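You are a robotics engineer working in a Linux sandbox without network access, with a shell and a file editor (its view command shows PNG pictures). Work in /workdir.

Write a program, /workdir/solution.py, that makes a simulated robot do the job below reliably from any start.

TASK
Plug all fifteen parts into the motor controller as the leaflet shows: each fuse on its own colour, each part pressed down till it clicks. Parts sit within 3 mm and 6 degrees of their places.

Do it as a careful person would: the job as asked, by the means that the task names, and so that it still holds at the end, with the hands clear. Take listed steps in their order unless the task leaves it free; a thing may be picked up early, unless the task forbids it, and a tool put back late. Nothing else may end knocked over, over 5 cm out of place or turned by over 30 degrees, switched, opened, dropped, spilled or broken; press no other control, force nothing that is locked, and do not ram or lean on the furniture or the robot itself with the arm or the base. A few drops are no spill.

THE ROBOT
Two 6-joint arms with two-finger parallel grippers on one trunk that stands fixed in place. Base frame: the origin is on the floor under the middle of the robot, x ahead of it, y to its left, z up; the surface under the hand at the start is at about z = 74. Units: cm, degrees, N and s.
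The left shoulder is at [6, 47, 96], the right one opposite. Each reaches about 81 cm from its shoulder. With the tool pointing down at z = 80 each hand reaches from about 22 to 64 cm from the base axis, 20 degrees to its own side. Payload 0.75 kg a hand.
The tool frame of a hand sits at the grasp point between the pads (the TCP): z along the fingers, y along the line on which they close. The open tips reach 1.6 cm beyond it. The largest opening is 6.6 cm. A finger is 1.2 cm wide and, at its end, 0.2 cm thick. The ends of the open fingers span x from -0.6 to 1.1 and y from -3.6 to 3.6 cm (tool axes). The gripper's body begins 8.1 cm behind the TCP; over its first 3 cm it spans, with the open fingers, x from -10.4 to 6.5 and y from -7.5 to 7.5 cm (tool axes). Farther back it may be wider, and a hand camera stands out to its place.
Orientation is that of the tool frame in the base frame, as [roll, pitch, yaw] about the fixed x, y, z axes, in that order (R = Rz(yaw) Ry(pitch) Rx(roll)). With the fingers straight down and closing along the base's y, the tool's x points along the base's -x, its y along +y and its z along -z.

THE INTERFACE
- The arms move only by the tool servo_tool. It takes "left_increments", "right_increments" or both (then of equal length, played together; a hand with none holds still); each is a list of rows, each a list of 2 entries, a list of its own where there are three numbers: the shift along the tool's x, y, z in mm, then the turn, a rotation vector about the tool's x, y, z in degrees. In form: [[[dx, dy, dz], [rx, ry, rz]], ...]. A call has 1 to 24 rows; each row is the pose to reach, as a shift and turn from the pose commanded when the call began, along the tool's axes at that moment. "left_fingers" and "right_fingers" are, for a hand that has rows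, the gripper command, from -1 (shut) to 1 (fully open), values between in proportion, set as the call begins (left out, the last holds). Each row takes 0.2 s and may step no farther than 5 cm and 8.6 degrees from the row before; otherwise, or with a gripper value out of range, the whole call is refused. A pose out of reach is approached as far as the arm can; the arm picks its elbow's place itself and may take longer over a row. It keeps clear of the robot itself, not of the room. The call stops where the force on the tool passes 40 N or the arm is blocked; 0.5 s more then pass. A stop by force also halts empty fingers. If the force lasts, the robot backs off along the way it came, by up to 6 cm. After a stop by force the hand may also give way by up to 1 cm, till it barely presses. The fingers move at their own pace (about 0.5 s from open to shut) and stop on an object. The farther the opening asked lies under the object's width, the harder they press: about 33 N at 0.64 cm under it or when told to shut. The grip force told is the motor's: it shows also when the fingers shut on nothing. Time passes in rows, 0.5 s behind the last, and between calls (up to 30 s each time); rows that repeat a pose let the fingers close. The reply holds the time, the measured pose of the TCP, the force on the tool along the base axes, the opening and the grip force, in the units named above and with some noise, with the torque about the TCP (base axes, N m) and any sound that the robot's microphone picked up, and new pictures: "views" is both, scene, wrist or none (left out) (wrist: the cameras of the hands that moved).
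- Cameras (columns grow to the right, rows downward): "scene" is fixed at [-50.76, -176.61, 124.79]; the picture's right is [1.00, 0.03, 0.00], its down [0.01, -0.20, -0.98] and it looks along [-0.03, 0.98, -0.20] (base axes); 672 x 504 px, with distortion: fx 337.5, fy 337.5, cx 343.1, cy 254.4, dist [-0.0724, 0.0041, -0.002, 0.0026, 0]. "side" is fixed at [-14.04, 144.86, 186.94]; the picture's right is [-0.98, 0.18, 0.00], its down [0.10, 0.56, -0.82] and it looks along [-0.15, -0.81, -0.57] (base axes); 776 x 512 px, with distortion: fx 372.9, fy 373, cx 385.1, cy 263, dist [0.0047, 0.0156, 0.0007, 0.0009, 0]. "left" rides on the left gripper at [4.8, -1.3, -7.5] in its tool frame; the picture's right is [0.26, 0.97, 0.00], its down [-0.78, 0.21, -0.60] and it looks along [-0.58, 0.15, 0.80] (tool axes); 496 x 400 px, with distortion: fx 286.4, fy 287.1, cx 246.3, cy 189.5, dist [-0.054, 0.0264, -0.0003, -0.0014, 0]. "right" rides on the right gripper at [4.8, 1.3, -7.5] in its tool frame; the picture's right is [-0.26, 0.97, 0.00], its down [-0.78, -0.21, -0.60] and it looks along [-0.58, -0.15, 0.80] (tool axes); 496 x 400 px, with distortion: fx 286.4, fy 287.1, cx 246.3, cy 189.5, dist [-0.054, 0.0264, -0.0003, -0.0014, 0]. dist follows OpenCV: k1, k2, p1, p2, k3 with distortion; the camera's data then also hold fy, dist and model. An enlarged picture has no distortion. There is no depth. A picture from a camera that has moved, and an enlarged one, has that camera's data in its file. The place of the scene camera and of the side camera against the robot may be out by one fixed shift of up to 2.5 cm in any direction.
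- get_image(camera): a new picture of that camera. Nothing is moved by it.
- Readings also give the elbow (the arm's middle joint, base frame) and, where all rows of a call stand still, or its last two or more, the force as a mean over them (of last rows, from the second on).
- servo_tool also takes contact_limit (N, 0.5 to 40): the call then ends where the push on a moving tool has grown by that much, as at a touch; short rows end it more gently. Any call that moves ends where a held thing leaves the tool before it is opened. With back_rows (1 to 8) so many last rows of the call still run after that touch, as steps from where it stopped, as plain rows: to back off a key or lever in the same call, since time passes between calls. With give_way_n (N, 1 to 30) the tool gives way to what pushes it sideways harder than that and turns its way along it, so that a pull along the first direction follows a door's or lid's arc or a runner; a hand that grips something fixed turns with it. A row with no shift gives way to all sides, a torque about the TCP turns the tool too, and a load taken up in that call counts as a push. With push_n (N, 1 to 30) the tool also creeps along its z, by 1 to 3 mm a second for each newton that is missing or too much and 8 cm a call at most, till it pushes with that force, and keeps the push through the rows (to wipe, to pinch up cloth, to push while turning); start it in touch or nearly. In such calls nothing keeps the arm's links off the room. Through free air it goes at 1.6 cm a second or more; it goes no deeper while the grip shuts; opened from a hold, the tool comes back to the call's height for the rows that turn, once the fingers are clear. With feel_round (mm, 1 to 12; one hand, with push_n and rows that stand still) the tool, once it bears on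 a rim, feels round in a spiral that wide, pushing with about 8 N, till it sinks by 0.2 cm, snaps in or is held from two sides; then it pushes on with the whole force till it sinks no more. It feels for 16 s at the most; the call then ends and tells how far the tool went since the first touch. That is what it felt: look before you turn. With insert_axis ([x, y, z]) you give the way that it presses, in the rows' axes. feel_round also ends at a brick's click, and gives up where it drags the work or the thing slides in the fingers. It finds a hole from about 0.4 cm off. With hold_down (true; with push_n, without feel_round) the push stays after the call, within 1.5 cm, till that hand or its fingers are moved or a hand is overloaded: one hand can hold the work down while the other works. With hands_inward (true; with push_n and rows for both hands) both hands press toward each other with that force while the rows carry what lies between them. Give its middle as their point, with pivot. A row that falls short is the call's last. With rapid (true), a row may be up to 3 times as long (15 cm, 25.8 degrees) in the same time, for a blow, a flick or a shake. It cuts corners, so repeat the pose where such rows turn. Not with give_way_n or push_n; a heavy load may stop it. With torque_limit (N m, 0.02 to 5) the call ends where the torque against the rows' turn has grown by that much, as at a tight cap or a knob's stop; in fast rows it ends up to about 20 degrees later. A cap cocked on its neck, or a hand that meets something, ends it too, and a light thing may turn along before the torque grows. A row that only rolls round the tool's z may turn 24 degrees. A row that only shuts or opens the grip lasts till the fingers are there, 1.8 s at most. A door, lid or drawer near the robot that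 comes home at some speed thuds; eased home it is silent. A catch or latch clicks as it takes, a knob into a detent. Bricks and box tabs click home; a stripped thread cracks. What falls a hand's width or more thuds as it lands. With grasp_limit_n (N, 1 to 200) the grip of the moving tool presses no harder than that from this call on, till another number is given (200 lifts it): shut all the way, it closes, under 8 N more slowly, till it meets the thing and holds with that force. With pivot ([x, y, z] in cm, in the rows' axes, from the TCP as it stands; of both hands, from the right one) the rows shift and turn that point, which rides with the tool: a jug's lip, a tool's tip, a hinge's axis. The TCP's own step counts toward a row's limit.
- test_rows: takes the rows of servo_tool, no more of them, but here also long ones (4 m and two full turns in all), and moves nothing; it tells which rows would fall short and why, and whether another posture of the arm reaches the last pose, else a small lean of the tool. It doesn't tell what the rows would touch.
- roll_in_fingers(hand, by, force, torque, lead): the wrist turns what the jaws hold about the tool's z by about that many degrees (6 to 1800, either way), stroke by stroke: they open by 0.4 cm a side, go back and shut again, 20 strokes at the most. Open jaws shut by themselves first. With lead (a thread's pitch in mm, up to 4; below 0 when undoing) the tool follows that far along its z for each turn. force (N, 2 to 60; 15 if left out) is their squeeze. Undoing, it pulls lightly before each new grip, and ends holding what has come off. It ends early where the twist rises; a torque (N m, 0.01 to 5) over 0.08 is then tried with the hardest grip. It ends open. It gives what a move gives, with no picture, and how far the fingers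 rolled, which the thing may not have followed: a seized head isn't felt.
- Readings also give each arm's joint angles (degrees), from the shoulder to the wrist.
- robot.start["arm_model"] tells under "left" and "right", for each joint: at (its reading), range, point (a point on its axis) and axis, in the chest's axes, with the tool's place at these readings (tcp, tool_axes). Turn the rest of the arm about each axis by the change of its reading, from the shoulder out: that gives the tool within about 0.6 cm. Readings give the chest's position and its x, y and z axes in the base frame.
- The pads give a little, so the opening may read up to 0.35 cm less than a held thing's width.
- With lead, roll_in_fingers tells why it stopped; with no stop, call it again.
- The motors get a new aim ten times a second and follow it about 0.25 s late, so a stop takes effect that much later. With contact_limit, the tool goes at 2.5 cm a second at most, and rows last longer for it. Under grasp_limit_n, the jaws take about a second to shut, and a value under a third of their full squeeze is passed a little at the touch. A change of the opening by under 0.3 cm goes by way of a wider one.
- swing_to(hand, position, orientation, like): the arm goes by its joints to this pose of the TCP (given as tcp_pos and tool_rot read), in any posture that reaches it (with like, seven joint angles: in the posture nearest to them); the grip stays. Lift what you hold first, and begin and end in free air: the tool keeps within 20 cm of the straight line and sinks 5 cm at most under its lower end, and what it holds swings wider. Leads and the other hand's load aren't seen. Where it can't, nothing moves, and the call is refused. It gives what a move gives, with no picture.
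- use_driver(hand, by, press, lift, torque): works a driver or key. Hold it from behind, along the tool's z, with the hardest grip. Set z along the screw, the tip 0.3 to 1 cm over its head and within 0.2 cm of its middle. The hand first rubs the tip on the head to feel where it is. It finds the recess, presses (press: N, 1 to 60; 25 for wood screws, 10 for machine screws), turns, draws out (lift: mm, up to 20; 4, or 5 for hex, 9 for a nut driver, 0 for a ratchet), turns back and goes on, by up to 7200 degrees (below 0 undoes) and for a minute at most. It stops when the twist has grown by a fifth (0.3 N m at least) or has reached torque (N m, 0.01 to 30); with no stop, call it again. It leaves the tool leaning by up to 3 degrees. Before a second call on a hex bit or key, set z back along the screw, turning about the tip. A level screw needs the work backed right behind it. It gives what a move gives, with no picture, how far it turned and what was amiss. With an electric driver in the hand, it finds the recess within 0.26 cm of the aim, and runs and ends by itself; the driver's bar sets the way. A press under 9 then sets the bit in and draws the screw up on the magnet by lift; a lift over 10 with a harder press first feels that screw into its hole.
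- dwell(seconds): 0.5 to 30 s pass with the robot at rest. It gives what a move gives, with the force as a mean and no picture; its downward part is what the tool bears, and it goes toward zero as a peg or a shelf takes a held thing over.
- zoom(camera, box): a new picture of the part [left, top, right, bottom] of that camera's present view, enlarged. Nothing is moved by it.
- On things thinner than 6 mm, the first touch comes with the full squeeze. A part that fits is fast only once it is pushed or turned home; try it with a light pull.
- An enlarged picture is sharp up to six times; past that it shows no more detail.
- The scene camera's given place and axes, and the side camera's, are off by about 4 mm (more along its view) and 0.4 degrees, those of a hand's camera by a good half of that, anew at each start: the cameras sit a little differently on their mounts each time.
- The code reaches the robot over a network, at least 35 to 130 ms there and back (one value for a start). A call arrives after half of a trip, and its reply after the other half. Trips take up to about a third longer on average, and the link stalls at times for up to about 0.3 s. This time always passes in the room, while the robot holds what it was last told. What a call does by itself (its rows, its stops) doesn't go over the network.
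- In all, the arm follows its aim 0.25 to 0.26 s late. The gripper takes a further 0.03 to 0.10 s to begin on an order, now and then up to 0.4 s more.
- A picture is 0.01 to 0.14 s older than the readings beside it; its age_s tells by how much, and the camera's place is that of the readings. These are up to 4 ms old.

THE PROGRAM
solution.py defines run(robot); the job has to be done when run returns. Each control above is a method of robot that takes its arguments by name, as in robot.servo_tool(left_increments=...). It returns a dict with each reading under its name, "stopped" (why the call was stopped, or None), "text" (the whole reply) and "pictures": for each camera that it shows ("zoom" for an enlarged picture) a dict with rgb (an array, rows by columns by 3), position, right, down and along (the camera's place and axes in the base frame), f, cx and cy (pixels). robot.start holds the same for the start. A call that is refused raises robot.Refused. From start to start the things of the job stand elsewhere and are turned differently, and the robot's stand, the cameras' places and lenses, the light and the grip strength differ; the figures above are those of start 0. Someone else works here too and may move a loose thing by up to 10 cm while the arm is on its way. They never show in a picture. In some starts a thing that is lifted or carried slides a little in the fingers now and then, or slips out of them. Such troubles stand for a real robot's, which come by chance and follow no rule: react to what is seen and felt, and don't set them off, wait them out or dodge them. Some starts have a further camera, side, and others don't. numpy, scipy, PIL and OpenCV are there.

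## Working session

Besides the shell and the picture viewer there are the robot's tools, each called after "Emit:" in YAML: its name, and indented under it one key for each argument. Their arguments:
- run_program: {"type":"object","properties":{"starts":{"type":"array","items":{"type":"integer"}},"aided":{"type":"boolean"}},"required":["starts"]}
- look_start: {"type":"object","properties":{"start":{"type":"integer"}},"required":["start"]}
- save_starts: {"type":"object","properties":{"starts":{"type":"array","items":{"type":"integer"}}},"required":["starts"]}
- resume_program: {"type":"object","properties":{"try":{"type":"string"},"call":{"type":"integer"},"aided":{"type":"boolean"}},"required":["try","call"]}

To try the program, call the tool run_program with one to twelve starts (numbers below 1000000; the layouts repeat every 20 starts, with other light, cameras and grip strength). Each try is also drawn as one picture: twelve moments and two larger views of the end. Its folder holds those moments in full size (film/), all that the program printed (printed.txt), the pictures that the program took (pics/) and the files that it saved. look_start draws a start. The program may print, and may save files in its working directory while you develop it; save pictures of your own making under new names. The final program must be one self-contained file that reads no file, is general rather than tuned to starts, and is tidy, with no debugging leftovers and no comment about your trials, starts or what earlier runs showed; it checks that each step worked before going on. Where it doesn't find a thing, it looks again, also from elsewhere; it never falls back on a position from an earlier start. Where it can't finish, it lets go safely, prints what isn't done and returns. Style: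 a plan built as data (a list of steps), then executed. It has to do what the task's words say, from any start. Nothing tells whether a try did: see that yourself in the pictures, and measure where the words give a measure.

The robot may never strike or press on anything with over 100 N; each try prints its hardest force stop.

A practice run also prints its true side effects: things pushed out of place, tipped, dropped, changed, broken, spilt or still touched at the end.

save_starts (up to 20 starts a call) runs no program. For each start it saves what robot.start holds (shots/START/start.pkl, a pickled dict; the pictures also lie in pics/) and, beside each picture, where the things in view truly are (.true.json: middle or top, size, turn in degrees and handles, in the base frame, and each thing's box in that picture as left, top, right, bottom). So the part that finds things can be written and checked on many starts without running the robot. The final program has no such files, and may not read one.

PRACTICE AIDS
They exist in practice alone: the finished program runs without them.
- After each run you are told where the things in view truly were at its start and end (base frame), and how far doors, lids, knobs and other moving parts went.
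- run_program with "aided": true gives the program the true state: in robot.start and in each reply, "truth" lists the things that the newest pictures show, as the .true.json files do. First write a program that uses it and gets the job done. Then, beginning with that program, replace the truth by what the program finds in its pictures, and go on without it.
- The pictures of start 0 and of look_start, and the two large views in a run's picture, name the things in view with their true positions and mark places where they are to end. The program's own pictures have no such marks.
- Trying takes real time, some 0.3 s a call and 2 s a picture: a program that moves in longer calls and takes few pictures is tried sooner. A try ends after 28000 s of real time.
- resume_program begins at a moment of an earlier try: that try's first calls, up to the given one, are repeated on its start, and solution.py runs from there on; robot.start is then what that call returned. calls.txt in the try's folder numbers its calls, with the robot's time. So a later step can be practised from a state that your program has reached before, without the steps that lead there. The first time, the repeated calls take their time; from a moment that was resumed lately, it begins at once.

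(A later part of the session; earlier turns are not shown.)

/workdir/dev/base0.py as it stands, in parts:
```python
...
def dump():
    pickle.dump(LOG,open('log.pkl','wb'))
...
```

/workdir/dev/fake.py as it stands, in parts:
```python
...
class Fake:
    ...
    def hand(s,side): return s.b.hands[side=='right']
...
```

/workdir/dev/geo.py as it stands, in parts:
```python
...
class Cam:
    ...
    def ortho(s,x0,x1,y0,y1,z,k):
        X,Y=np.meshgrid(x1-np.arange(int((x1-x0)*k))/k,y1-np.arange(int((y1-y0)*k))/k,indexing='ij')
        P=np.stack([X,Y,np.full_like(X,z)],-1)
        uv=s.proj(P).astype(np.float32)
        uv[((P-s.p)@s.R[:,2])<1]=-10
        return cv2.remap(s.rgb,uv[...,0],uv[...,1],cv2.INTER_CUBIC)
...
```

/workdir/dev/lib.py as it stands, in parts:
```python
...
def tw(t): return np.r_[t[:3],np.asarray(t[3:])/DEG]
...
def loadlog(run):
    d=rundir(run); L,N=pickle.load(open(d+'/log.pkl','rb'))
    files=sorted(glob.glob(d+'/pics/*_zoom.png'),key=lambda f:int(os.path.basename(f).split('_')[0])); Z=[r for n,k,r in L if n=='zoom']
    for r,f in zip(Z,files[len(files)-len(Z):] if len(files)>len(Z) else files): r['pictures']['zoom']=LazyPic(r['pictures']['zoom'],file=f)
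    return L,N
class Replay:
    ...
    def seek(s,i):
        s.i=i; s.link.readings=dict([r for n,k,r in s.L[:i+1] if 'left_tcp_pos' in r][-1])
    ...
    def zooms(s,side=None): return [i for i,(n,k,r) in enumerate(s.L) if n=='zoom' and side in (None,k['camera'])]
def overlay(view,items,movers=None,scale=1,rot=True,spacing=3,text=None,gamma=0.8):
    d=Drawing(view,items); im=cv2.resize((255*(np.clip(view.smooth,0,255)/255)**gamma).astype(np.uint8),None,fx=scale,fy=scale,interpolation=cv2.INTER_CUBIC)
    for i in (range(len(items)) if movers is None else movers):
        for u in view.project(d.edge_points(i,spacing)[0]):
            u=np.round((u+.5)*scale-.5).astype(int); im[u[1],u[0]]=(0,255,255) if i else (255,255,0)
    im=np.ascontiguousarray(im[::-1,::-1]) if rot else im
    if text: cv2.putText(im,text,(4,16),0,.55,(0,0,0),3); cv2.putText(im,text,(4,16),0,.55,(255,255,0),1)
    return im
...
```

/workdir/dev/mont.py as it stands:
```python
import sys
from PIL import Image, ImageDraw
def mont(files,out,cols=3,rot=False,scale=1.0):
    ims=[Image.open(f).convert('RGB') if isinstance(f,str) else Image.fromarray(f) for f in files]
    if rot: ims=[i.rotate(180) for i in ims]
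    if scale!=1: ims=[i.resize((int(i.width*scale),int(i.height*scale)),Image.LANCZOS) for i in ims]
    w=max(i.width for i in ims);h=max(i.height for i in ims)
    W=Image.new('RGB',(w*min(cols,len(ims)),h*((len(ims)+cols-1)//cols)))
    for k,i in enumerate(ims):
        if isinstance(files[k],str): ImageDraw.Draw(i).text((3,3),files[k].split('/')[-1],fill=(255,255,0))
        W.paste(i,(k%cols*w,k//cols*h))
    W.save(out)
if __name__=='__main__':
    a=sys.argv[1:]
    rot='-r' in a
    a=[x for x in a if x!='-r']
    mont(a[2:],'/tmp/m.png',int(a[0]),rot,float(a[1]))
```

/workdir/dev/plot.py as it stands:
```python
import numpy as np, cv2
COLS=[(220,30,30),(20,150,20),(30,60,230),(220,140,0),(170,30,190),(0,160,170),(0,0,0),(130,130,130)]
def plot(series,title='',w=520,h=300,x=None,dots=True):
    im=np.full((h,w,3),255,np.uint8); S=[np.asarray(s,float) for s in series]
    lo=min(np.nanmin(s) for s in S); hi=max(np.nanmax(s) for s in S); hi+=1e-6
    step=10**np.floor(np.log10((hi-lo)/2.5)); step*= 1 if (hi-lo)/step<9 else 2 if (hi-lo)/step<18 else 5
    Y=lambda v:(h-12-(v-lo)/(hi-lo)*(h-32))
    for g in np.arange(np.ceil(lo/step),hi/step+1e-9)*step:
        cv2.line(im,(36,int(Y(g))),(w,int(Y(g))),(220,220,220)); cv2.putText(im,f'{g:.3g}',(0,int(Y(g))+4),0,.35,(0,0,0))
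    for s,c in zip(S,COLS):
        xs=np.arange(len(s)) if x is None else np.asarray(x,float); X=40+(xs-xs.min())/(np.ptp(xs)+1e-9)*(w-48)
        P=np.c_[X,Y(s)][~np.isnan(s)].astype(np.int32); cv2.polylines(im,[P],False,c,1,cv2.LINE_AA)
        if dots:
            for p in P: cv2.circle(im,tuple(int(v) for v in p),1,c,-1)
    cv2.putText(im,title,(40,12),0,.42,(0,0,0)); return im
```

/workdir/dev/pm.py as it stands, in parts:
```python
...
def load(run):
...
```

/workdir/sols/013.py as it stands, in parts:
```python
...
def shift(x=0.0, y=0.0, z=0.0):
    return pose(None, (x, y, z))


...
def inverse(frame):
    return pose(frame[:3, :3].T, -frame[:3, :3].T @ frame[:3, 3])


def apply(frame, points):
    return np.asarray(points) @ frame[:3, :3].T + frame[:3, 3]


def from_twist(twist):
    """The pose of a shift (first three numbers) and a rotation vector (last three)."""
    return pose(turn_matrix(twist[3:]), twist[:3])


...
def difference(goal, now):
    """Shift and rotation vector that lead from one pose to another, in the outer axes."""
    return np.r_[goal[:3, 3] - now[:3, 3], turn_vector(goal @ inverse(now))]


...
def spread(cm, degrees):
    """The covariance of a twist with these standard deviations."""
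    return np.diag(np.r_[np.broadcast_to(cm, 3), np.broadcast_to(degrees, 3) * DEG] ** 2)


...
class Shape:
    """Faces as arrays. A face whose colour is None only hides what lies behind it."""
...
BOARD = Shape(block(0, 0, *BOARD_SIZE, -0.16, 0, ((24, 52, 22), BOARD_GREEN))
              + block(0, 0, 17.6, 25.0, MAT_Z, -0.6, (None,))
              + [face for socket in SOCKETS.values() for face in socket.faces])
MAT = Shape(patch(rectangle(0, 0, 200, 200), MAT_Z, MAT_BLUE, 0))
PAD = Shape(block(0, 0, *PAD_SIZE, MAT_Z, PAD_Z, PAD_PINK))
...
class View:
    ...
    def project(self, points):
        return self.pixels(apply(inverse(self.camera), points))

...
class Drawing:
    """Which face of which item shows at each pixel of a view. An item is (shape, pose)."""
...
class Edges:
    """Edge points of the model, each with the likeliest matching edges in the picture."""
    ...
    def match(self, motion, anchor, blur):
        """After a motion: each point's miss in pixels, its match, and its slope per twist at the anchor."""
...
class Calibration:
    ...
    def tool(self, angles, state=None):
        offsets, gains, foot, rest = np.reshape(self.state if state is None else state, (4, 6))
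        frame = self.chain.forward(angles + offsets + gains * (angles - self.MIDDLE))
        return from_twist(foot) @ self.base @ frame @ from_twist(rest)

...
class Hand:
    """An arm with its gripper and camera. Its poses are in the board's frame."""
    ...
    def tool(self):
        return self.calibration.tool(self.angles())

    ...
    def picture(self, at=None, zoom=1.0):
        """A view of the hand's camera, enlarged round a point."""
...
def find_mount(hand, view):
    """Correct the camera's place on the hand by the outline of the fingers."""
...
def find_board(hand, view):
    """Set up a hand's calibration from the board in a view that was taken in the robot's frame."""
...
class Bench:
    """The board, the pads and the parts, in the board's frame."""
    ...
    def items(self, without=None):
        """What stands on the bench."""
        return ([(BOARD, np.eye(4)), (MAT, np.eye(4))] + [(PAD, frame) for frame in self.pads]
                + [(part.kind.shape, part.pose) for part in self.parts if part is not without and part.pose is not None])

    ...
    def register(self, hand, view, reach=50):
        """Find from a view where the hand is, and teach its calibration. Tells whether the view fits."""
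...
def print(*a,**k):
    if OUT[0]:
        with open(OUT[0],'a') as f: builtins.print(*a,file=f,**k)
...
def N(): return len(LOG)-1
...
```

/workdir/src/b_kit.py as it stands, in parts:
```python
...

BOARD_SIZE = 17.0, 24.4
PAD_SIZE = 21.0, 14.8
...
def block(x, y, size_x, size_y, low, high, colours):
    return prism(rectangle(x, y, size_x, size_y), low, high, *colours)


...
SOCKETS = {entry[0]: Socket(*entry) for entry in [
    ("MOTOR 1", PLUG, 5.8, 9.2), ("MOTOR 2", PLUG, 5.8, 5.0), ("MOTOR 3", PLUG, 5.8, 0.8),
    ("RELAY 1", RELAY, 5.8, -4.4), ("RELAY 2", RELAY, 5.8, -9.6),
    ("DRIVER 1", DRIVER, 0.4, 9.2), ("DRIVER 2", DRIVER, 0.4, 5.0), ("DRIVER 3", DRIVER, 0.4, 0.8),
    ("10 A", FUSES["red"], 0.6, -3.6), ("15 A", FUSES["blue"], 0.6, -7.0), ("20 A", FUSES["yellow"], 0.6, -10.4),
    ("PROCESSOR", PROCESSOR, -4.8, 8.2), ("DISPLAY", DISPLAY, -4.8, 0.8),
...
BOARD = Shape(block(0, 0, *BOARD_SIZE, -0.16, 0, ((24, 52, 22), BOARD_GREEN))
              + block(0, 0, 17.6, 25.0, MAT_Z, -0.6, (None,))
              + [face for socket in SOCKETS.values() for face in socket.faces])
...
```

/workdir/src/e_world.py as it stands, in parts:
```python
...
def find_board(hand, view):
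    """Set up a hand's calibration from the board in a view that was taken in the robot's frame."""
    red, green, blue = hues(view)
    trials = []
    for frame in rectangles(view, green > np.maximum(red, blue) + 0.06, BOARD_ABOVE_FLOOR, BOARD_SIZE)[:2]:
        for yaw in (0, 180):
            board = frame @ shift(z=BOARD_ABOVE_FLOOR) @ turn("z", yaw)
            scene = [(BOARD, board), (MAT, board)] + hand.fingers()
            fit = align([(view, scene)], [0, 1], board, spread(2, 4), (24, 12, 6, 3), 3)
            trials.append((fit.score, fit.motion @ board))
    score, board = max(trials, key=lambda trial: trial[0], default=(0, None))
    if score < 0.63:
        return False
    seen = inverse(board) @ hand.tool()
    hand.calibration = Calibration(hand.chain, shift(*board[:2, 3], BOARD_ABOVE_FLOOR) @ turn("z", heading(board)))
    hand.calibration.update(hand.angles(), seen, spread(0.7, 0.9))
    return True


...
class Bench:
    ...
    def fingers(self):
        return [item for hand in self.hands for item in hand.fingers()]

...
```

View /tmp/m.png

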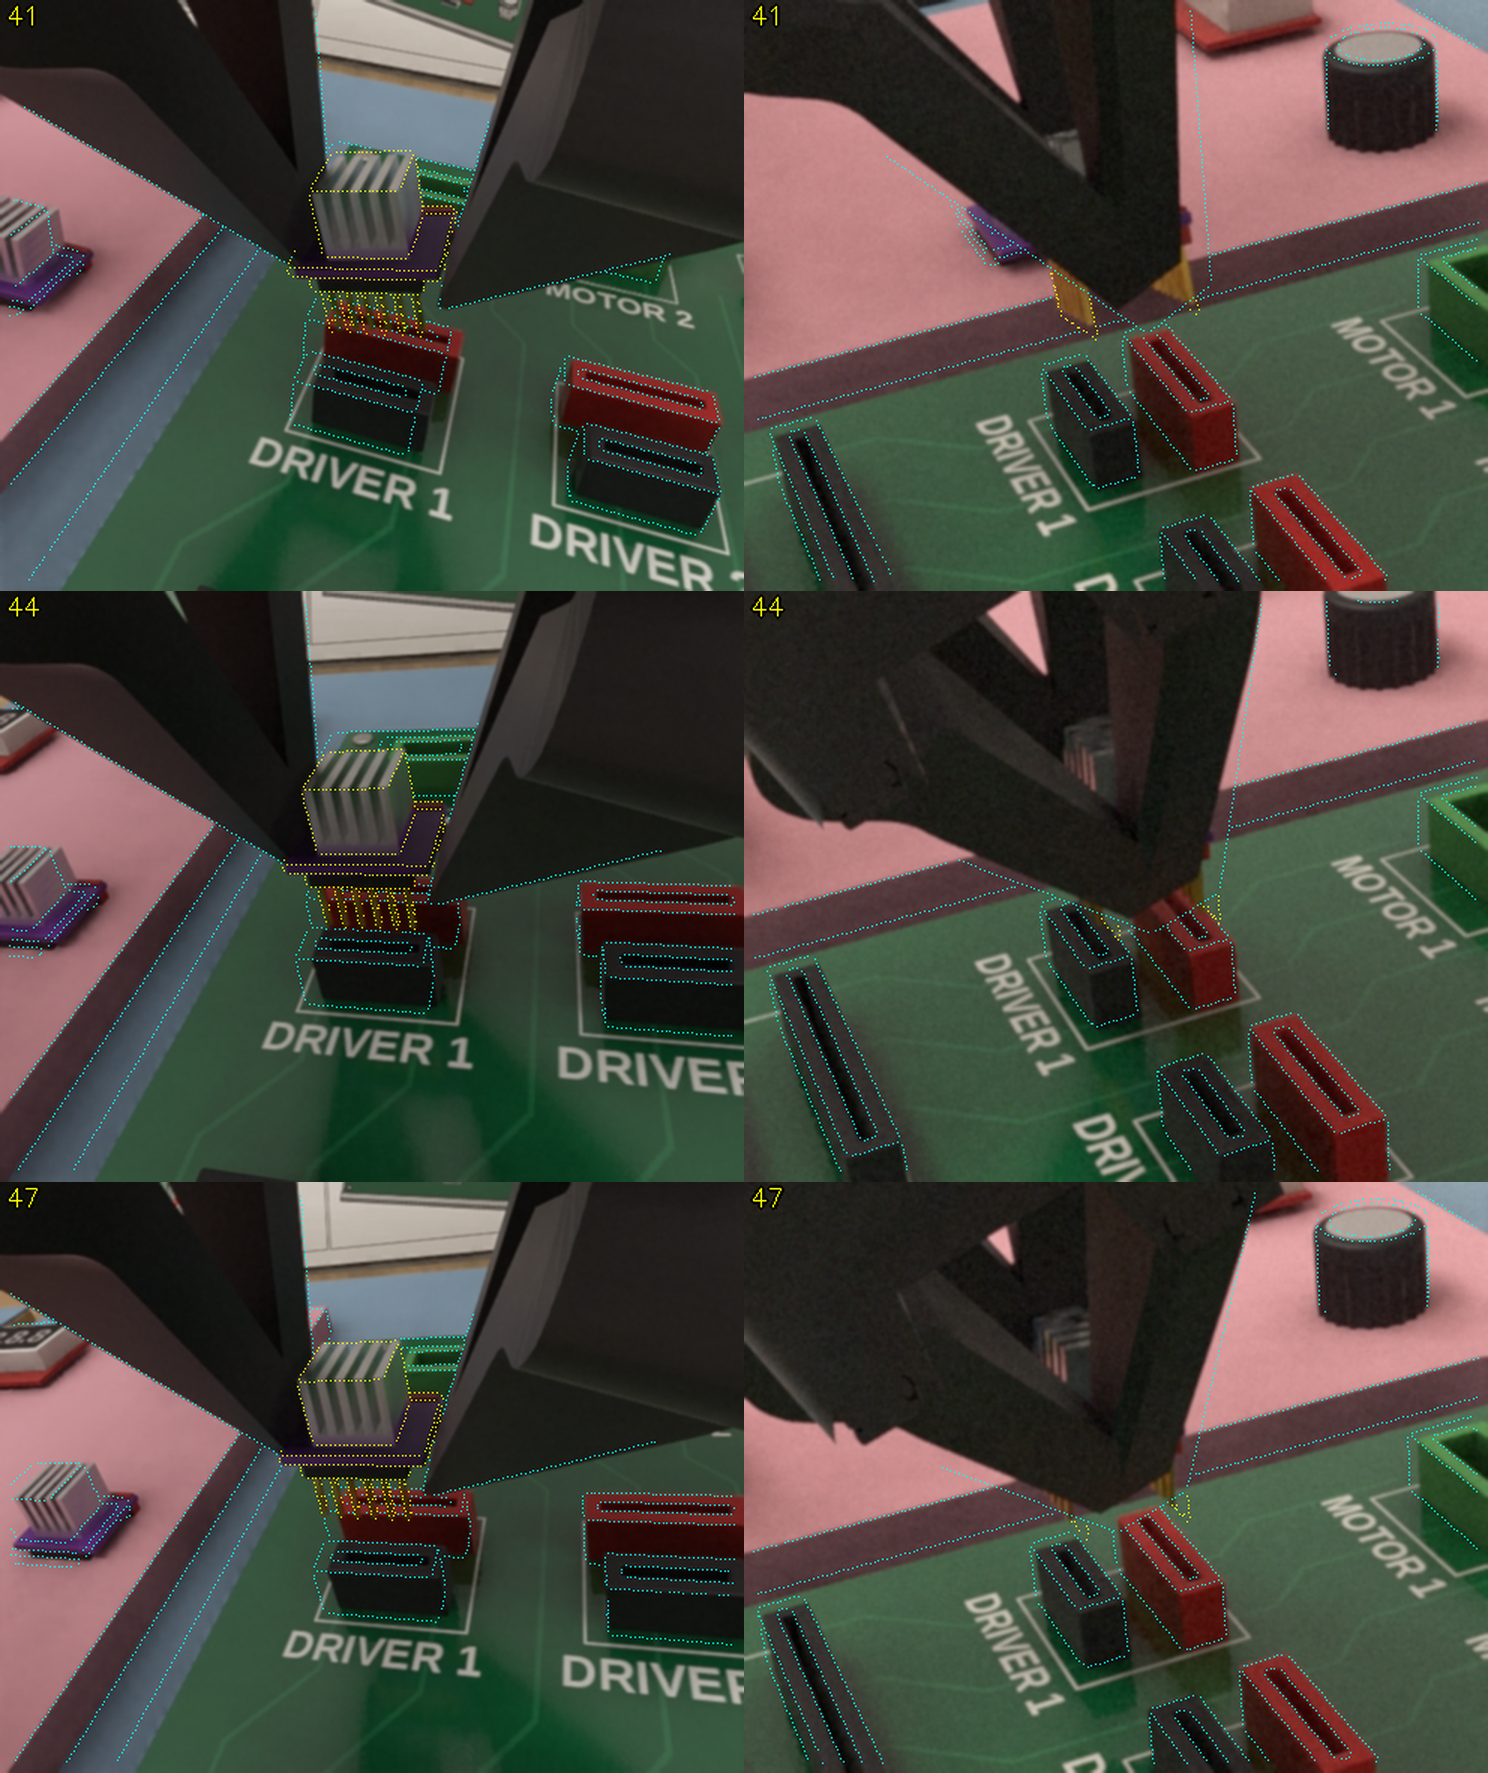

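```bash
cd /workdir && cat > /tmp/a.py <<'E'
exec(open('/workdir/dev/lib.py').read())
# re-register all views of a run with only exact landmarks
def views_of(run,verbose=True):
    L,_=loadlog(run); R=Replay(L); hands=[Hand(R.link,s) for s in ('left','right')]; b=Bench(hands); b.pads=[shift(1.0,y) for y in (22,-22)]; out=[]; ok=set()
    for i in R.zooms():
        R.seek(i); h=hands[L[i][1]['camera']=='right']; v=h.picture()
        if h.side not in ok:
            find_mount(h,v)
            if find_board(h,v): ok.add(h.side)
            else: continue
        t=h.tool(); r=b.register(h,v); f=FIT[-1]
        if verbose: print(run,i,h.side[0],'%.2f'%f.score,f.points,tw(difference(h.tool(),t)))
        out.append((i,h.side,v,f.score))
    return out,b
FIT=[]; _a=align
def align(*a,**k): FIT.append(_a(*a,**k)); return FIT[-1]
V={}
for r in ('013/1','013/2','013/3'): V[r],b=views_of(r,r=='013/2')
S=40; X,Y=np.meshgrid(np.arange(9.5,-9.5,-1/S),np.arange(13,-13,-1/S),indexing='ij'); P=np.stack([X,Y,0*X],-1)
acc=[]
for r in V:
  for i,s,v,sc in V[r]:
    if sc<.6: continue
    d=Drawing(v,b.items()+v.foreground); u=v.project(P).astype(np.float32); loc=apply(inverse(v.camera),P)
    m=cv2.remap((d.face==4).astype(np.uint8),u,None,cv2.INTER_NEAREST)*(loc[...,2]>1); res=v.f/np.maximum(loc[...,2],1)
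    acc.append((cv2.remap(v.smooth,u,None,cv2.INTER_CUBIC)/d.gain,m*res**4))
im=sum(a*w[...,None] for a,w in acc)/(sum(w for a,w in acc)[...,None]+1e-6)
Image.fromarray(np.clip(im*1.3,0,255).astype(np.uint8)).resize((1560,1140),Image.BICUBIC).save('/tmp/m.png'); np.save('/tmp/ortho.npy',im)
E
python3 /tmp/a.py
```

```text
013/2 6 l 0.81 450 [ 0.01  0.32 -0.11 -0.67 -0.07 -0.09]
013/2 8 l 0.79 518 [ 0.09 -0.16  0.23  0.4   0.35  0.24]
013/2 10 l 0.79 635 [-0.05 -0.02 -0.31  0.35 -0.22 -0.62]
013/2 12 l 0.63 531 [-0.18  0.03  0.31 -2.24  1.15 -0.16]
013/2 14 l 0.85 217 [-0.42  0.05 -0.03  0.   -0.69 -0.46]
013/2 16 l 0.80 270 [-0.07 -0.01 -0.09  0.89  0.   -0.39]
013/2 19 r 0.80 450 [ 0.09 -0.47  0.01  0.72  0.22  0.61]
013/2 21 r 0.82 473 [ 0.01  0.49  0.25 -0.52  0.12 -0.75]
013/2 23 r 0.74 520 [-0.08 -0.34 -0.34 -0.56 -0.45  0.3 ]
013/2 25 r 0.78 444 [ 0.2   0.11  0.14 -0.23  0.44  0.02]
013/2 27 r 0.84 225 [-0.21 -0.18  0.06  0.27 -0.69 -0.27]
013/2 29 r 0.73 309 [-0.15  0.03  0.06 -0.18 -0.01  0.28]
013/2 32 l 0.63 113 [ 0.3   0.12 -0.2   0.16 -0.49  0.34]
013/2 34 l 0.46 48 [-0.03 -0.    0.04 -0.1   0.07  0.  ]
013/2 40 l 0.81 674 [-0.12  0.07  0.14  0.49  0.05 -0.34]
013/2 41 r 0.73 797 [ 0.06  0.2  -0.19  0.05  0.3   0.06]
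013/2 43 l 0.80 712 [-0.03  0.01 -0.01  0.06 -0.03  0.35]
013/2 44 r 0.70 834 [-0.09 -0.01 -0.07 -0.06 -0.06 -0.13]
013/2 46 l 0.85 708 [-0.11  0.1   0.02 -0.08  0.09  0.05]
013/2 47 r 0.75 812 [ 0.   -0.01 -0.    0.03  0.02  0.  ]
```

View /tmp/m.png

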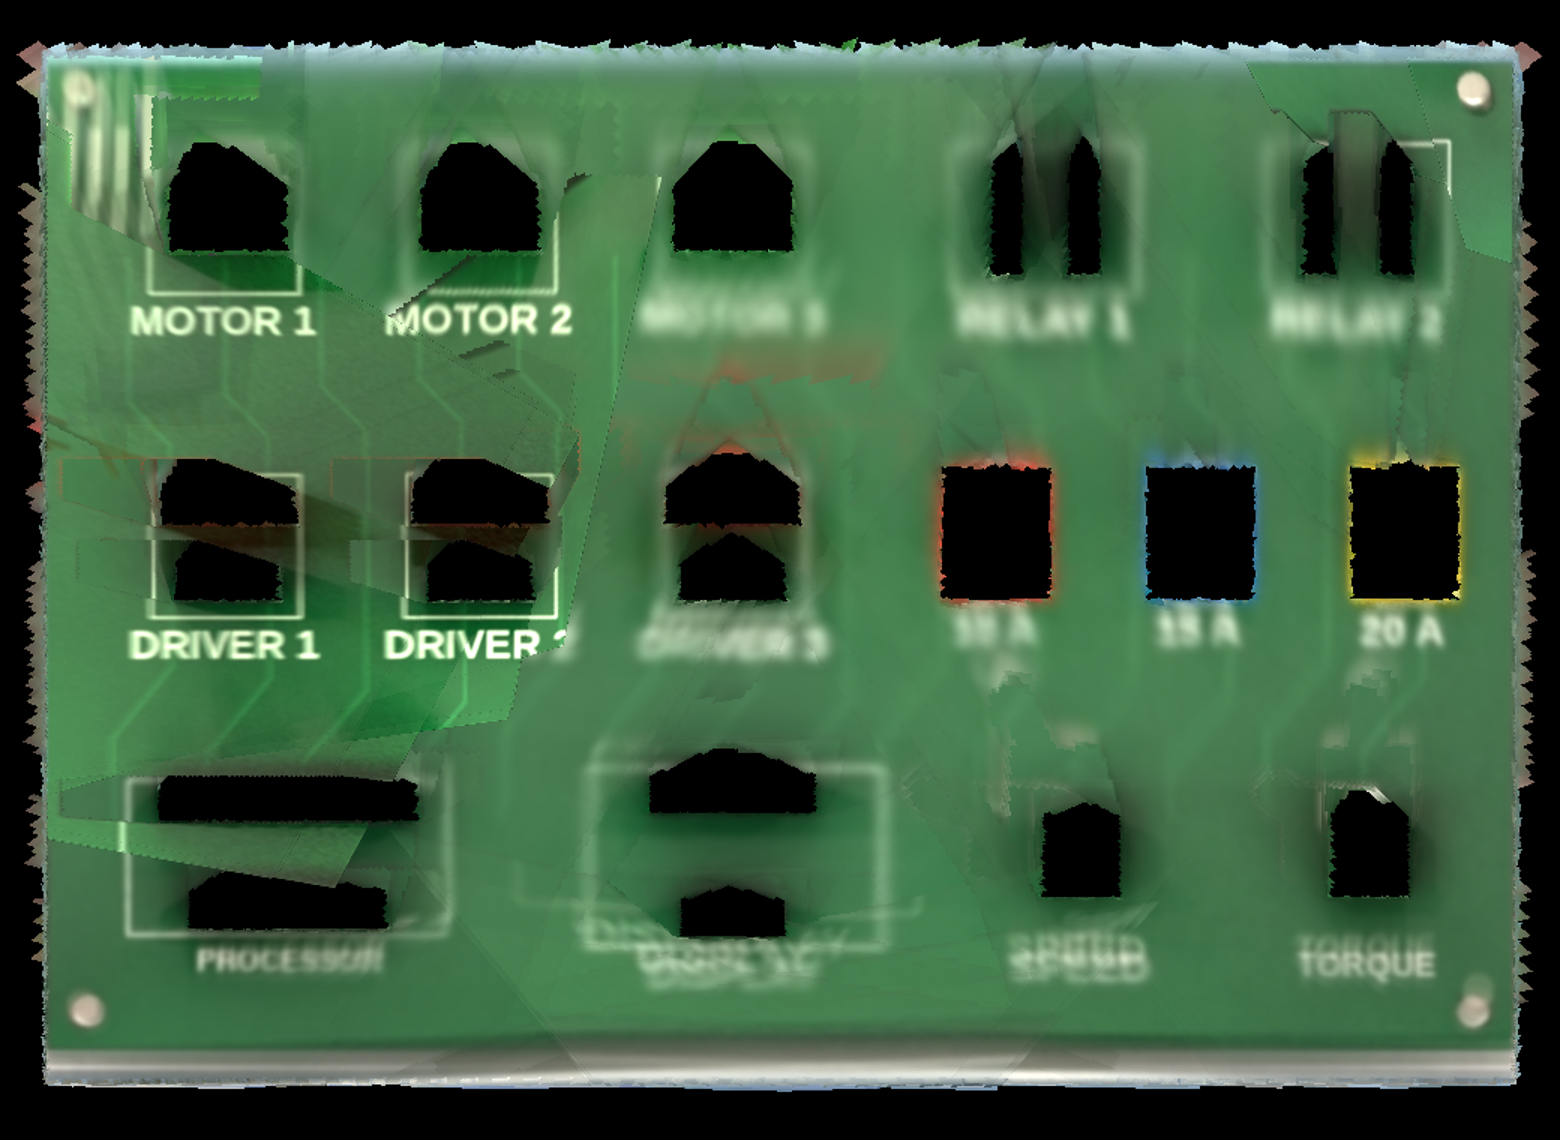

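```bash
cd /workdir && cat >> dev/lib.py <<'E'
FIT=[]; _align=align
def align(*a,**k): FIT[:]=[_align(*a,**k)]; return FIT[-1]
def views_of(run,verbose=True,upto=None):
    """register all views of a run anew, with the exact landmarks only"""
    L,_=loadlog(run); R=Replay(L); hands=[Hand(R.link,s) for s in ('left','right')]; b=Bench(hands); b.pads=[shift(1.0,y) for y in (22,-22)]; out=[]; ok=set()
    for i in R.zooms():
        if upto and i>upto: break
        R.seek(i); h=hands[L[i][1]['camera']=='right']; v=h.picture()
        if h.side not in ok:
            find_mount(h,v)
            if find_board(h,v): ok.add(h.side)
            else: continue
        t=h.tool(); r=b.register(h,v); f=FIT[-1]
        if verbose: print(run,i,h.side[0],'%.2f'%f.score,f.points,tw(difference(h.tool(),t)))
        out.append((i,h.side,v,f.score))
    return out,b
E
cat > /tmp/a.py <<'E'
exec(open('/workdir/dev/lib.py').read())
V,b=views_of('013/2',False,17)
mont([overlay(v,b.items()+v.foreground,text='%d %.2f'%(i,s),scale=1.5) for i,_,v,s in V],'/tmp/m.png',2)
import json
for t in json.load(open(glob.glob('/workdir/shots/3/pics/*left.true.json')[0])):
    if 'board' in str(t.get('name')): print(t)
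E
python3 /tmp/a.py
```

```text
Traceback (most recent call last):
  File "/tmp/a.py", line 6, in <module>
    if 'board' in str(t.get('name')): print(t)
                      ^^^^^
AttributeError: 'str' object has no attribute 'get'
```

View /tmp/m.png

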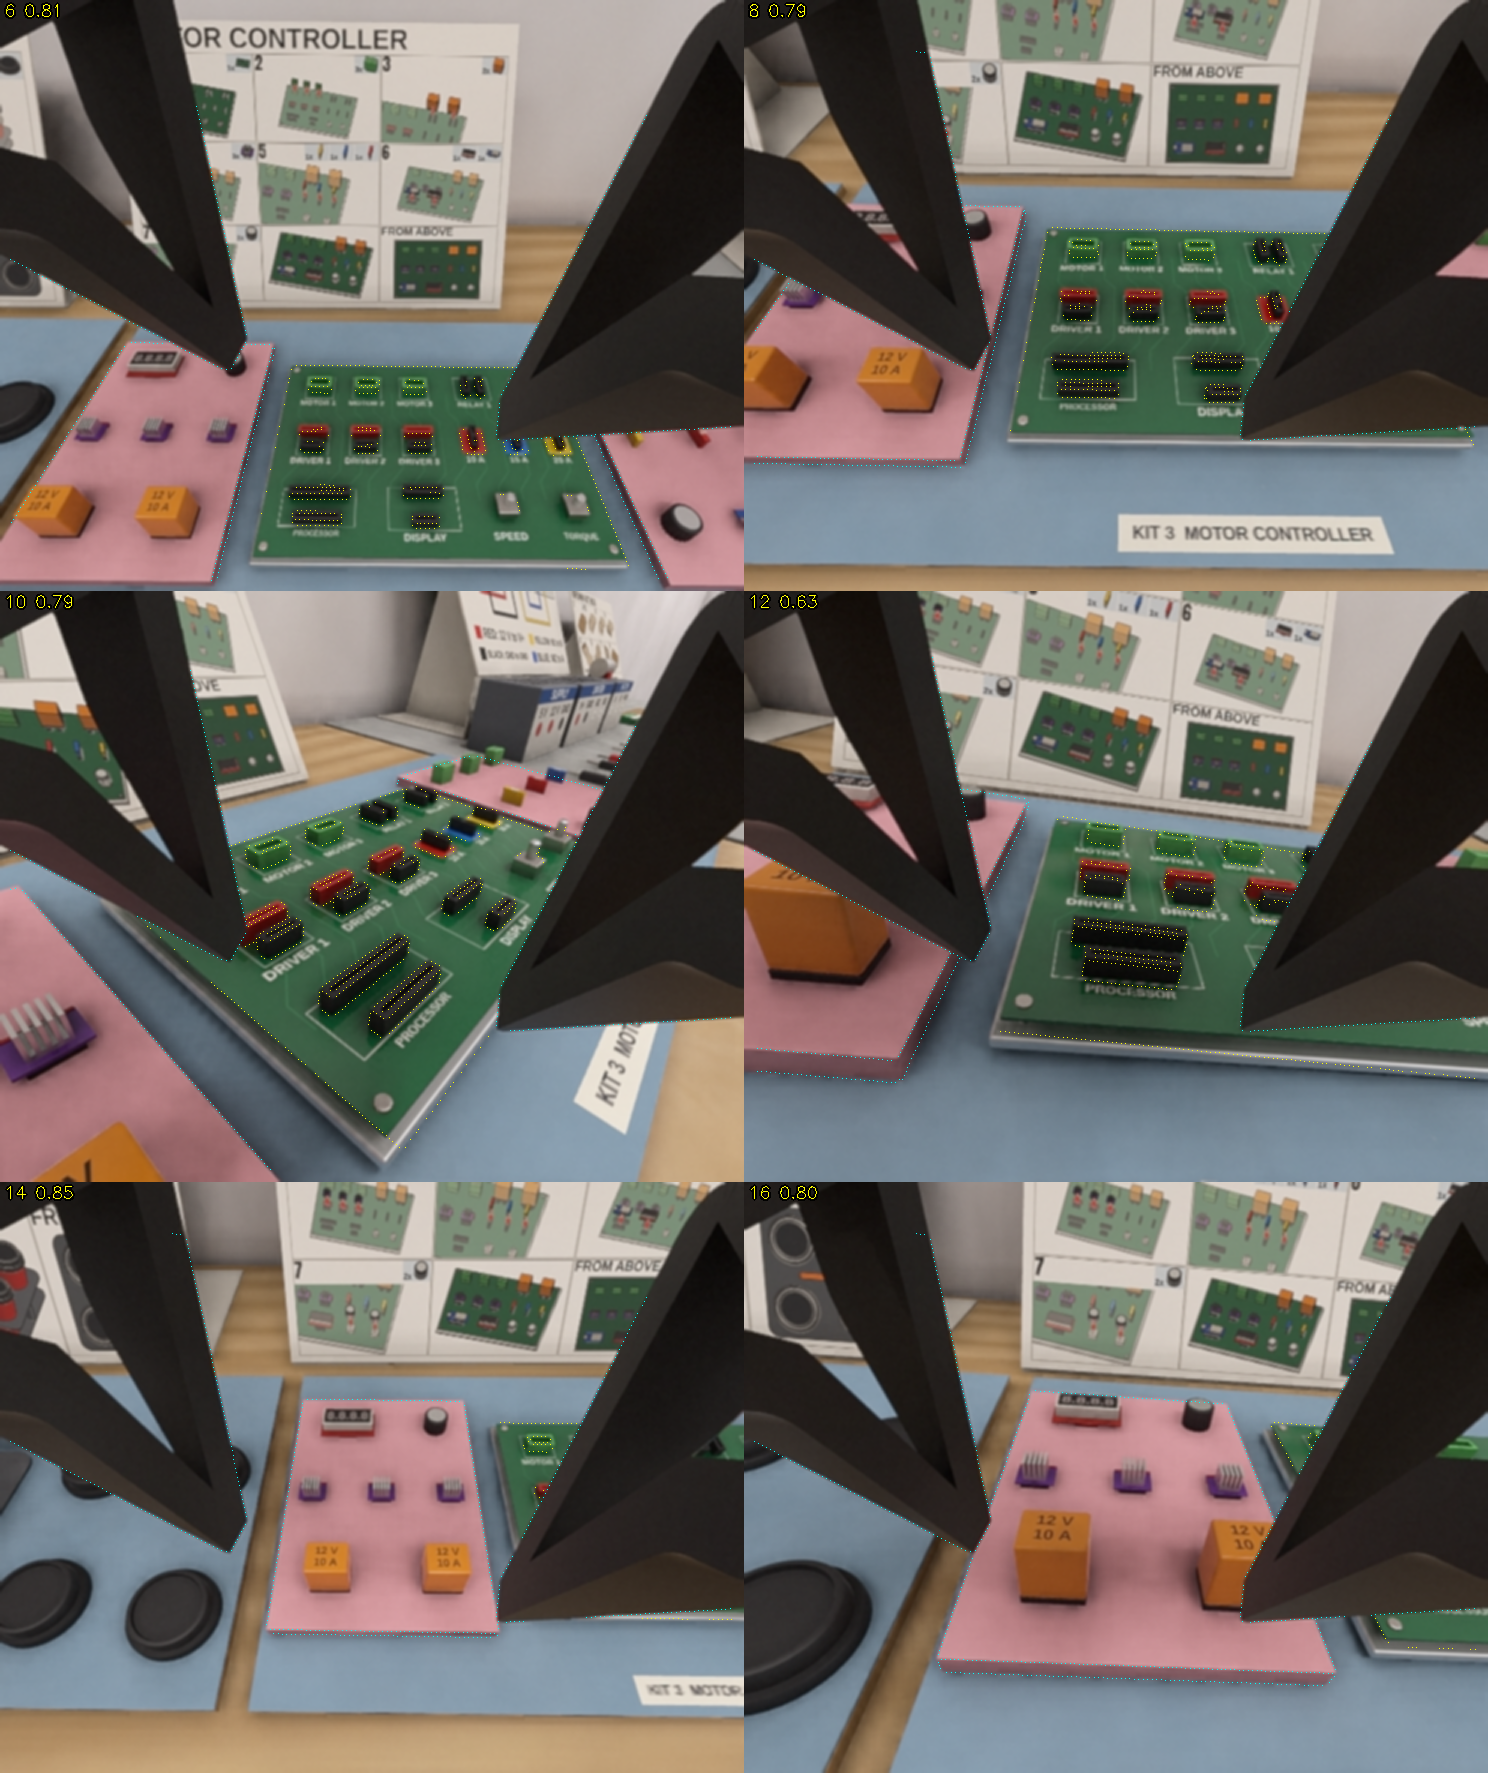

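```bash
cd /workdir && python3 - <<'E'
import json,glob
seen=set()
for f in glob.glob('/workdir/shots/*/pics/*.true.json')+glob.glob('/workdir/shots/*/*.true.json'):
    d=json.load(open(f)); 
    for t in (d['things'] if 'things' in d else [x for v in d.values() if isinstance(v,list) for x in v]):
        if isinstance(t,dict) and t.get('name') not in seen:
            seen.add(t.get('name')); 
            if any(w in t['name'] for w in ('controller','module','fuse','relay','knob','terminal')): print({k:v for k,v in t.items() if k!='box'})
E
```

```text
{'name': 'processor module', 'centre': [49.0, -24.3, 76.1], 'size': [4.9, 2.2, 1.8], 'yaw': -90.0, 'tilt': 0, 'foot_top_z': [75.2, 77.0]}
{'name': 'display module', 'centre': [63.0, 24.5, 76.2], 'size': [4.6, 2.6, 2.0], 'yaw': -90.0, 'tilt': 0, 'foot_top_z': [75.2, 77.2]}
{'name': 'driver module', 'centre': [56.0, 26.9, 76.4], 'size': [2.1, 1.6, 2.2], 'yaw': -90.0, 'tilt': 0, 'foot_top_z': [75.2, 77.5]}
{'name': 'terminal plug', 'centre': [63.0, -17.3, 76.5], 'size': [2.1, 1.2, 2.4], 'yaw': -90.0, 'tilt': 0, 'foot_top_z': [75.2, 77.7]}
{'name': 'plug-in relay', 'centre': [49.0, 25.0, 77.3], 'size': [2.7, 2.1, 4.2], 'yaw': -90.0, 'tilt': 0, 'foot_top_z': [75.2, 79.4]}
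{'name': 'red fuse', 'centre': [56.0, -22.6, 76.2], 'size': [0.5, 1.9, 2.0], 'yaw': -90.0, 'tilt': 0, 'foot_top_z': [75.2, 77.2]}
{'name': 'blue fuse', 'centre': [56.0, -27.9, 76.2], 'size': [0.5, 1.9, 2.0], 'yaw': -90.0, 'tilt': 0, 'foot_top_z': [75.2, 77.2]}
{'name': 'yellow fuse', 'centre': [56.0, -17.3, 76.2], 'size': [0.5, 1.9, 2.0], 'yaw': -90.0, 'tilt': 0, 'foot_top_z': [75.2, 77.2]}
{'name': 'encoder knob', 'centre': [63.0, 17.0, 76.8], 'size': [2.0, 2.0, 1.6], 'yaw': -90.0, 'tilt': 0, 'foot_top_z': [76.0, 77.6]}
{'name': 'controller main board', 'centre': [55.0, -0.5, 76.7], 'size': [25.0, 17.0, 3.4], 'yaw': -90.0, 'tilt': 0, 'foot_top_z': [75.0, 78.4]}
{'name': 'controller kit board', 'centre': [56.0, -0.5, 75.0], 'size': [60.0, 30.0, 2.0], 'yaw': -90.0, 'tilt': 0, 'foot_top_z': [74.0, 76.0]}
```

```bash
cd /workdir && cat > dev/ba.py <<'E'
# joint fit of model dimensions and of one pose per group of views
def bundle(model,P,groups,free,rounds=(6,4,3,3),prior=spread(0.5,2),spacing=4,pprior=0.3,verbose=True):
    """model(P)->faces; groups: list of dict(pose=4x4, scenes=[(view,other items)])"""
    P=dict(P); P0=dict(P); free=list(free)
    for reach in rounds:
        sh=Shape(model(P)); D=np.array([(Shape(model({**P,k:P[k]+1e-3})).points-sh.points)/1e-3 for k in free]).reshape(len(free),-1,3) if free else np.zeros((0,len(sh.points),3))
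        A=sh.points; B=A[sh.next]-A; H=np.eye(len(free))/pprior**2; g=-H@np.array([P[k]-P0[k] for k in free]); back=[]; tot=[]
        for G in groups:
            Js=[];rs=[];ws=[];sc=[]
            for v,others in G['scenes']:
                e=Edges(Drawing(v,[(sh,G['pose'])]+others),[0],reach,spacing)
                if not len(e.points): continue
                miss,m,sl=e.match(np.eye(4),G['pose'],reach*.45); p=apply(inverse(G['pose']),e.points)
                t=np.clip(((p@B.T)-np.sum(A*B,1))/np.sum(B*B,1),0,1); d2=np.sum(p*p,1)[:,None]-2*(p@A.T+t*(p@B.T))+np.sum(A*A,1)+2*t*np.sum(A*B,1)+t*t*np.sum(B*B,1)
                k=d2.argmin(1); t=t[np.arange(len(k)),k][None,:,None]; disp=D[:,k]*(1-t)+D[:,sh.next[k]]*t
                Js.append(np.c_[np.einsum('pnc,nc->np',disp,sl[:,:3]),sl]); rs.append(miss); ws.append(m*e.weights); sc.append(e.weights)
            if not Js: back.append(None); continue
            J,r,w=np.vstack(Js),np.concatenate(rs),np.concatenate(ws); N=J.T@(J*w[:,None]); b=J.T@(w*r); n=len(free)
            C=np.linalg.inv(N[n:,n:]+np.linalg.inv(G.get('prior',prior))); H+=N[:n,:n]-N[:n,n:]@C@N[n:,:n]; g+=b[:n]-N[:n,n:]@C@b[n:]; back.append((C,N[n:,:n],b[n:]))
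            G['score']=w.sum()/np.concatenate(sc).sum(); G['rms']=np.sqrt(w@r**2/w.sum()); tot.append((G['score'],G['rms']))
        dp=np.linalg.solve(H,g) if free else np.zeros(0)
        for k,d in zip(free,dp): P[k]+=d
        for G,bk in zip(groups,back):
            if bk: G['pose']=G['pose']@from_twist(bk[0]@(bk[2]-bk[1]@dp))
        if verbose: print('reach',reach,'score,rms',np.mean(tot,0).round(3),flush=True)
    if free and verbose: print(', '.join('%s %.3f(%.0f)'%(k,P[k],1000*s) for k,s in zip(free,np.sqrt(np.diag(np.linalg.inv(H))))))
    return P
E
python3 - <<'E'
import re
p='/workdir/src/b_kit.py'; s=open(p).read()
s=s.replace("BOARD_SIZE = 17.0, 24.4","BOARD_SIZE = 16.4, 24.4").replace("block(0, 0, 17.6, 25.0,","block(0, 0, 17.0, 25.0,")
s=s.replace("PLUG, 5.8","PLUG, 5.6").replace("RELAY, 5.8","RELAY, 5.6").replace("DRIVER, 0.4","DRIVER, 0.2").replace('"], 0.6,','"], 0.4,').replace(", -4.8,",", -5.0,")
open(p,'w').write(s)
E
for d in runs/*; do echo -n "$d:$(ls $d/pics | grep -c zoom.png)$(test -f $d/log.pkl || echo '!') "; done; cat > /tmp/a.py <<'E'
exec(open('/workdir/dev/lib.py').read())
allv=[]
for r in ('013/1','013/2','013/3','013/4','012/5','012/6','012/7','012/8'):
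    try: V,b=views_of(r,False,70)
    except Exception as e: print(r,repr(e)); continue
    print(r,' '.join('%d%s:%.2f'%(i,s[0],sc) for i,s,v,sc in V))
    for i,s,v,sc in V: v.smooth=v.smooth.astype(np.float16); allv.append((r,i,s,v.__dict__,sc))
    for r_,i,s,d,sc in allv: d['foreground']=[(sh.__dict__ if not isinstance(sh,dict) else sh,f) for sh,f in d['foreground']]
pickle.dump(allv,open('/tmp/views.pkl','wb'))
E
python3 /tmp/a.py
```

```text
runs/002_start9:0! runs/003_start0:12 runs/004_start1:28 runs/005_start1:48 runs/006_start1:0! runs/007_start1:0 runs/008_start0:10 runs/008_start2:10 runs/008_start3:10 runs/008_start4:10 runs/008_start5:10 runs/008_start6:10 runs/008_start7:10 runs/008_start8:10 runs/009_start1:30 runs/009_start2:28 runs/009_start3:28 runs/009_start4:28 runs/010_start1:9 runs/010_start2:16 runs/010_start3:10 runs/011_start1:0 runs/011_start2:0 runs/011_start3:0 runs/011_start4:0 runs/012_start5:0 runs/012_start6:0 runs/012_start7:0 runs/012_start8:0 runs/013_start1:12 runs/013_start2:20 runs/013_start3:14 runs/013_start4:36 013/1 6l:0.80 8l:0.79 10l:0.73 12l:0.84 14l:0.84 16l:0.82 19r:0.80 21r:0.82 23r:0.76 25r:0.88 27r:0.84 29r:0.78
013/2 6l:0.82 8l:0.80 10l:0.80 12l:0.82 14l:0.85 16l:0.81 19r:0.78 21r:0.79 23r:0.76 25r:0.86 27r:0.82 29r:0.74 32l:0.64 34l:0.42 40l:0.81 41r:0.77 43l:0.81 44r:0.70 46l:0.85 47r:0.77
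013/3 6l:0.34 8l:0.28 10l:0.00 12l:0.27 14l:0.17 16l:0.26 19r:0.81 21r:0.85 23r:0.81 25r:0.88 27r:0.88 29r:0.77 32r:0.86 34r:0.78
013/4 6l:0.77 8l:0.79 10l:0.78 12l:0.85 14l:0.85 16l:0.79 19r:0.72 21r:0.78 23r:0.74 25r:0.85 27r:0.77 29r:0.74 32l:0.58 34l:0.56 41l:0.83 42r:0.88 44l:0.83 45r:0.87 50l:0.79 51r:0.74 54r:0.74 56r:0.73 63r:0.72 64l:0.65 66r:0.69 67l:0.64
012/5 
012/6 
012/7 
012/8 
```

```bash
cd /workdir && python3 - <<'E'
p='/workdir/src/e_world.py'; s=open(p).read()
s=s.replace("""            scene = [(BOARD, board), (MAT, board)] + hand.fingers()
            fit = align([(view, scene)], [0, 1], board,""","""            scene = [(BOARD, board), (MAT, board), (PAD, board @ shift(1, 22)), (PAD, board @ shift(1, -22))] + hand.fingers()
            fit = align([(view, scene)], [0, 1, 2, 3], board,""")
open(p,'w').write(s)
E
cat > /tmp/a.py <<'E'
exec(open('/workdir/dev/lib.py').read())
allv=[]
for r in ('013/1','013/2','013/3','013/4','003/0','004/1','005/1','008/0','008/5','008/6','008/7','008/8','009/1','009/2','009/3','009/4'):
    try: V,b=views_of(r,False,70 if r=='013/4' else None)
    except Exception as e: print(r,repr(e)); continue
    print(r,' '.join('%d%s:%.2f'%(i,s[0],sc) for i,s,v,sc in V).replace('0.','.'))
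    for i,s,v,sc in V:
        v.smooth=v.smooth.astype(np.float16); d=v.__dict__; d['foreground']=[(sh.__dict__,f) for sh,f in d['foreground']]
        if sc>.68: allv.append((r,i,s,d,sc))
pickle.dump(allv,open('/workdir/dev/views.pkl','wb')); print(len(allv))
E
python3 /tmp/a.py
```

```text
013/1 6l:.80 8l:.80 10l:.72 12l:.84 14l:.84 16l:.82 19r:.80 21r:.81 23r:.77 25r:.89 27r:.84 29r:.78
013/2 6l:.79 8l:.79 10l:.80 12l:.82 14l:.86 16l:.81 19r:.80 21r:.78 23r:.76 25r:.86 27r:.81 29r:.74 32l:.64 34l:.42 40l:.81 41r:.77 43l:.81 44r:.70 46l:.85 47r:.77
013/3 6l:.79 8l:.83 10l:.78 12l:.83 14l:.82 16l:.77 19r:.84 21r:.86 23r:.81 25r:.88 27r:.88 29r:.78 32r:.86 34r:.78
013/4 6l:.77 8l:.79 10l:.79 12l:.85 14l:.85 16l:.79 19r:.77 21r:.78 23r:.74 25r:.85 27r:.77 29r:.74 32l:.58 34l:.56 41l:.83 42r:.90 44l:.83 45r:.87 50l:.79 51r:.74 54r:.74 56r:.73 63r:.72 64l:.65 66r:.69 67l:.64
003/0 ValueError('too many values to unpack (expected 2)')
004/1 ValueError('too many values to unpack (expected 2)')
005/1 ValueError('too many values to unpack (expected 2)')
008/0 4l:.76 6l:.67 8l:.76 10l:.75 12l:.82 15r:.85 17r:.75 19r:.82 21r:.85 23r:.80
008/5 4l:.78 6l:.70 8l:.73 10l:.81 12l:.82 15r:.86 17r:.85 19r:.81 21r:.75 23r:.81
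008/6 4l:.79 6l:.70 8l:.78 10l:.83 12l:.82 15r:.78 17r:.79 19r:.76 21r:.76 23r:.77
008/7 4l:.81 6l:.74 8l:.78 10l:.83 12l:.83 15r:.81 17r:.80 19r:.83 21r:.74 23r:.86
008/8 4l:.77 6l:.69 8l:.75 10l:.82 12l:.83 15r:.80 17r:.72 19r:.80 21r:.81 23r:.78
009/1 4l:.81 6l:.73 8l:.80 10l:.77 13r:.79 15r:.78 17r:.86 19r:.79 23r:.82 25r:.83 32r:.86 35r:.58 36r:.77 39l:.00 41l:.00 46r:.87 50r:.79 55r:.80 59r:.81 64r:.68 66r:.93 73r:.89 76r:.67 77r:.62 80l:.00 82l:.00 87r:.77 89r:.65 91r:.53 95r:.79
009/2 4l:.83 6l:.82 8l:.78 10l:.77 13r:.81 15r:.70 17r:.77 19r:.73 23l:.83 25l:.84 32l:.86 35l:.48 36l:.83 39r:.00 41r:.00 46l:.81 50l:.62 54l:.59 58l:.72 63r:.82 65r:.73 72r:.63 75r:.63 76r:.57 79l:.28 81l:.47 86r:.37 92r:.31
009/3 4l:.76 6l:.75 8l:.74 10l:.75 13r:.81 15r:.77 17r:.86 19r:.77 23l:.77 25l:.72 28l:.16 31l:.94 32l:.85 35r:.00 37r:.00 42l:.59 46l:.46 50l:.55 54l:.65 59l:.78 61l:.85 68l:.94 71l:.82 72l:.74 75r:.00 77r:.00 82l:.58 88l:.59
009/4 4l:.78 6l:.75 8l:.76 10l:.77 13r:.72 15r:.78 17r:.74 19r:.66 23r:.62 25r:.78 28r:.99 31r:.60 32r:.60 35l:.00 37l:.00 42r:.78 48r:.97 53r:.80 55r:.46 58r:.00 61r:.61 62r:.72 65l:.00 67l:.00 72r:.79 76r:.73 81r:.71 85r:.71
186
```

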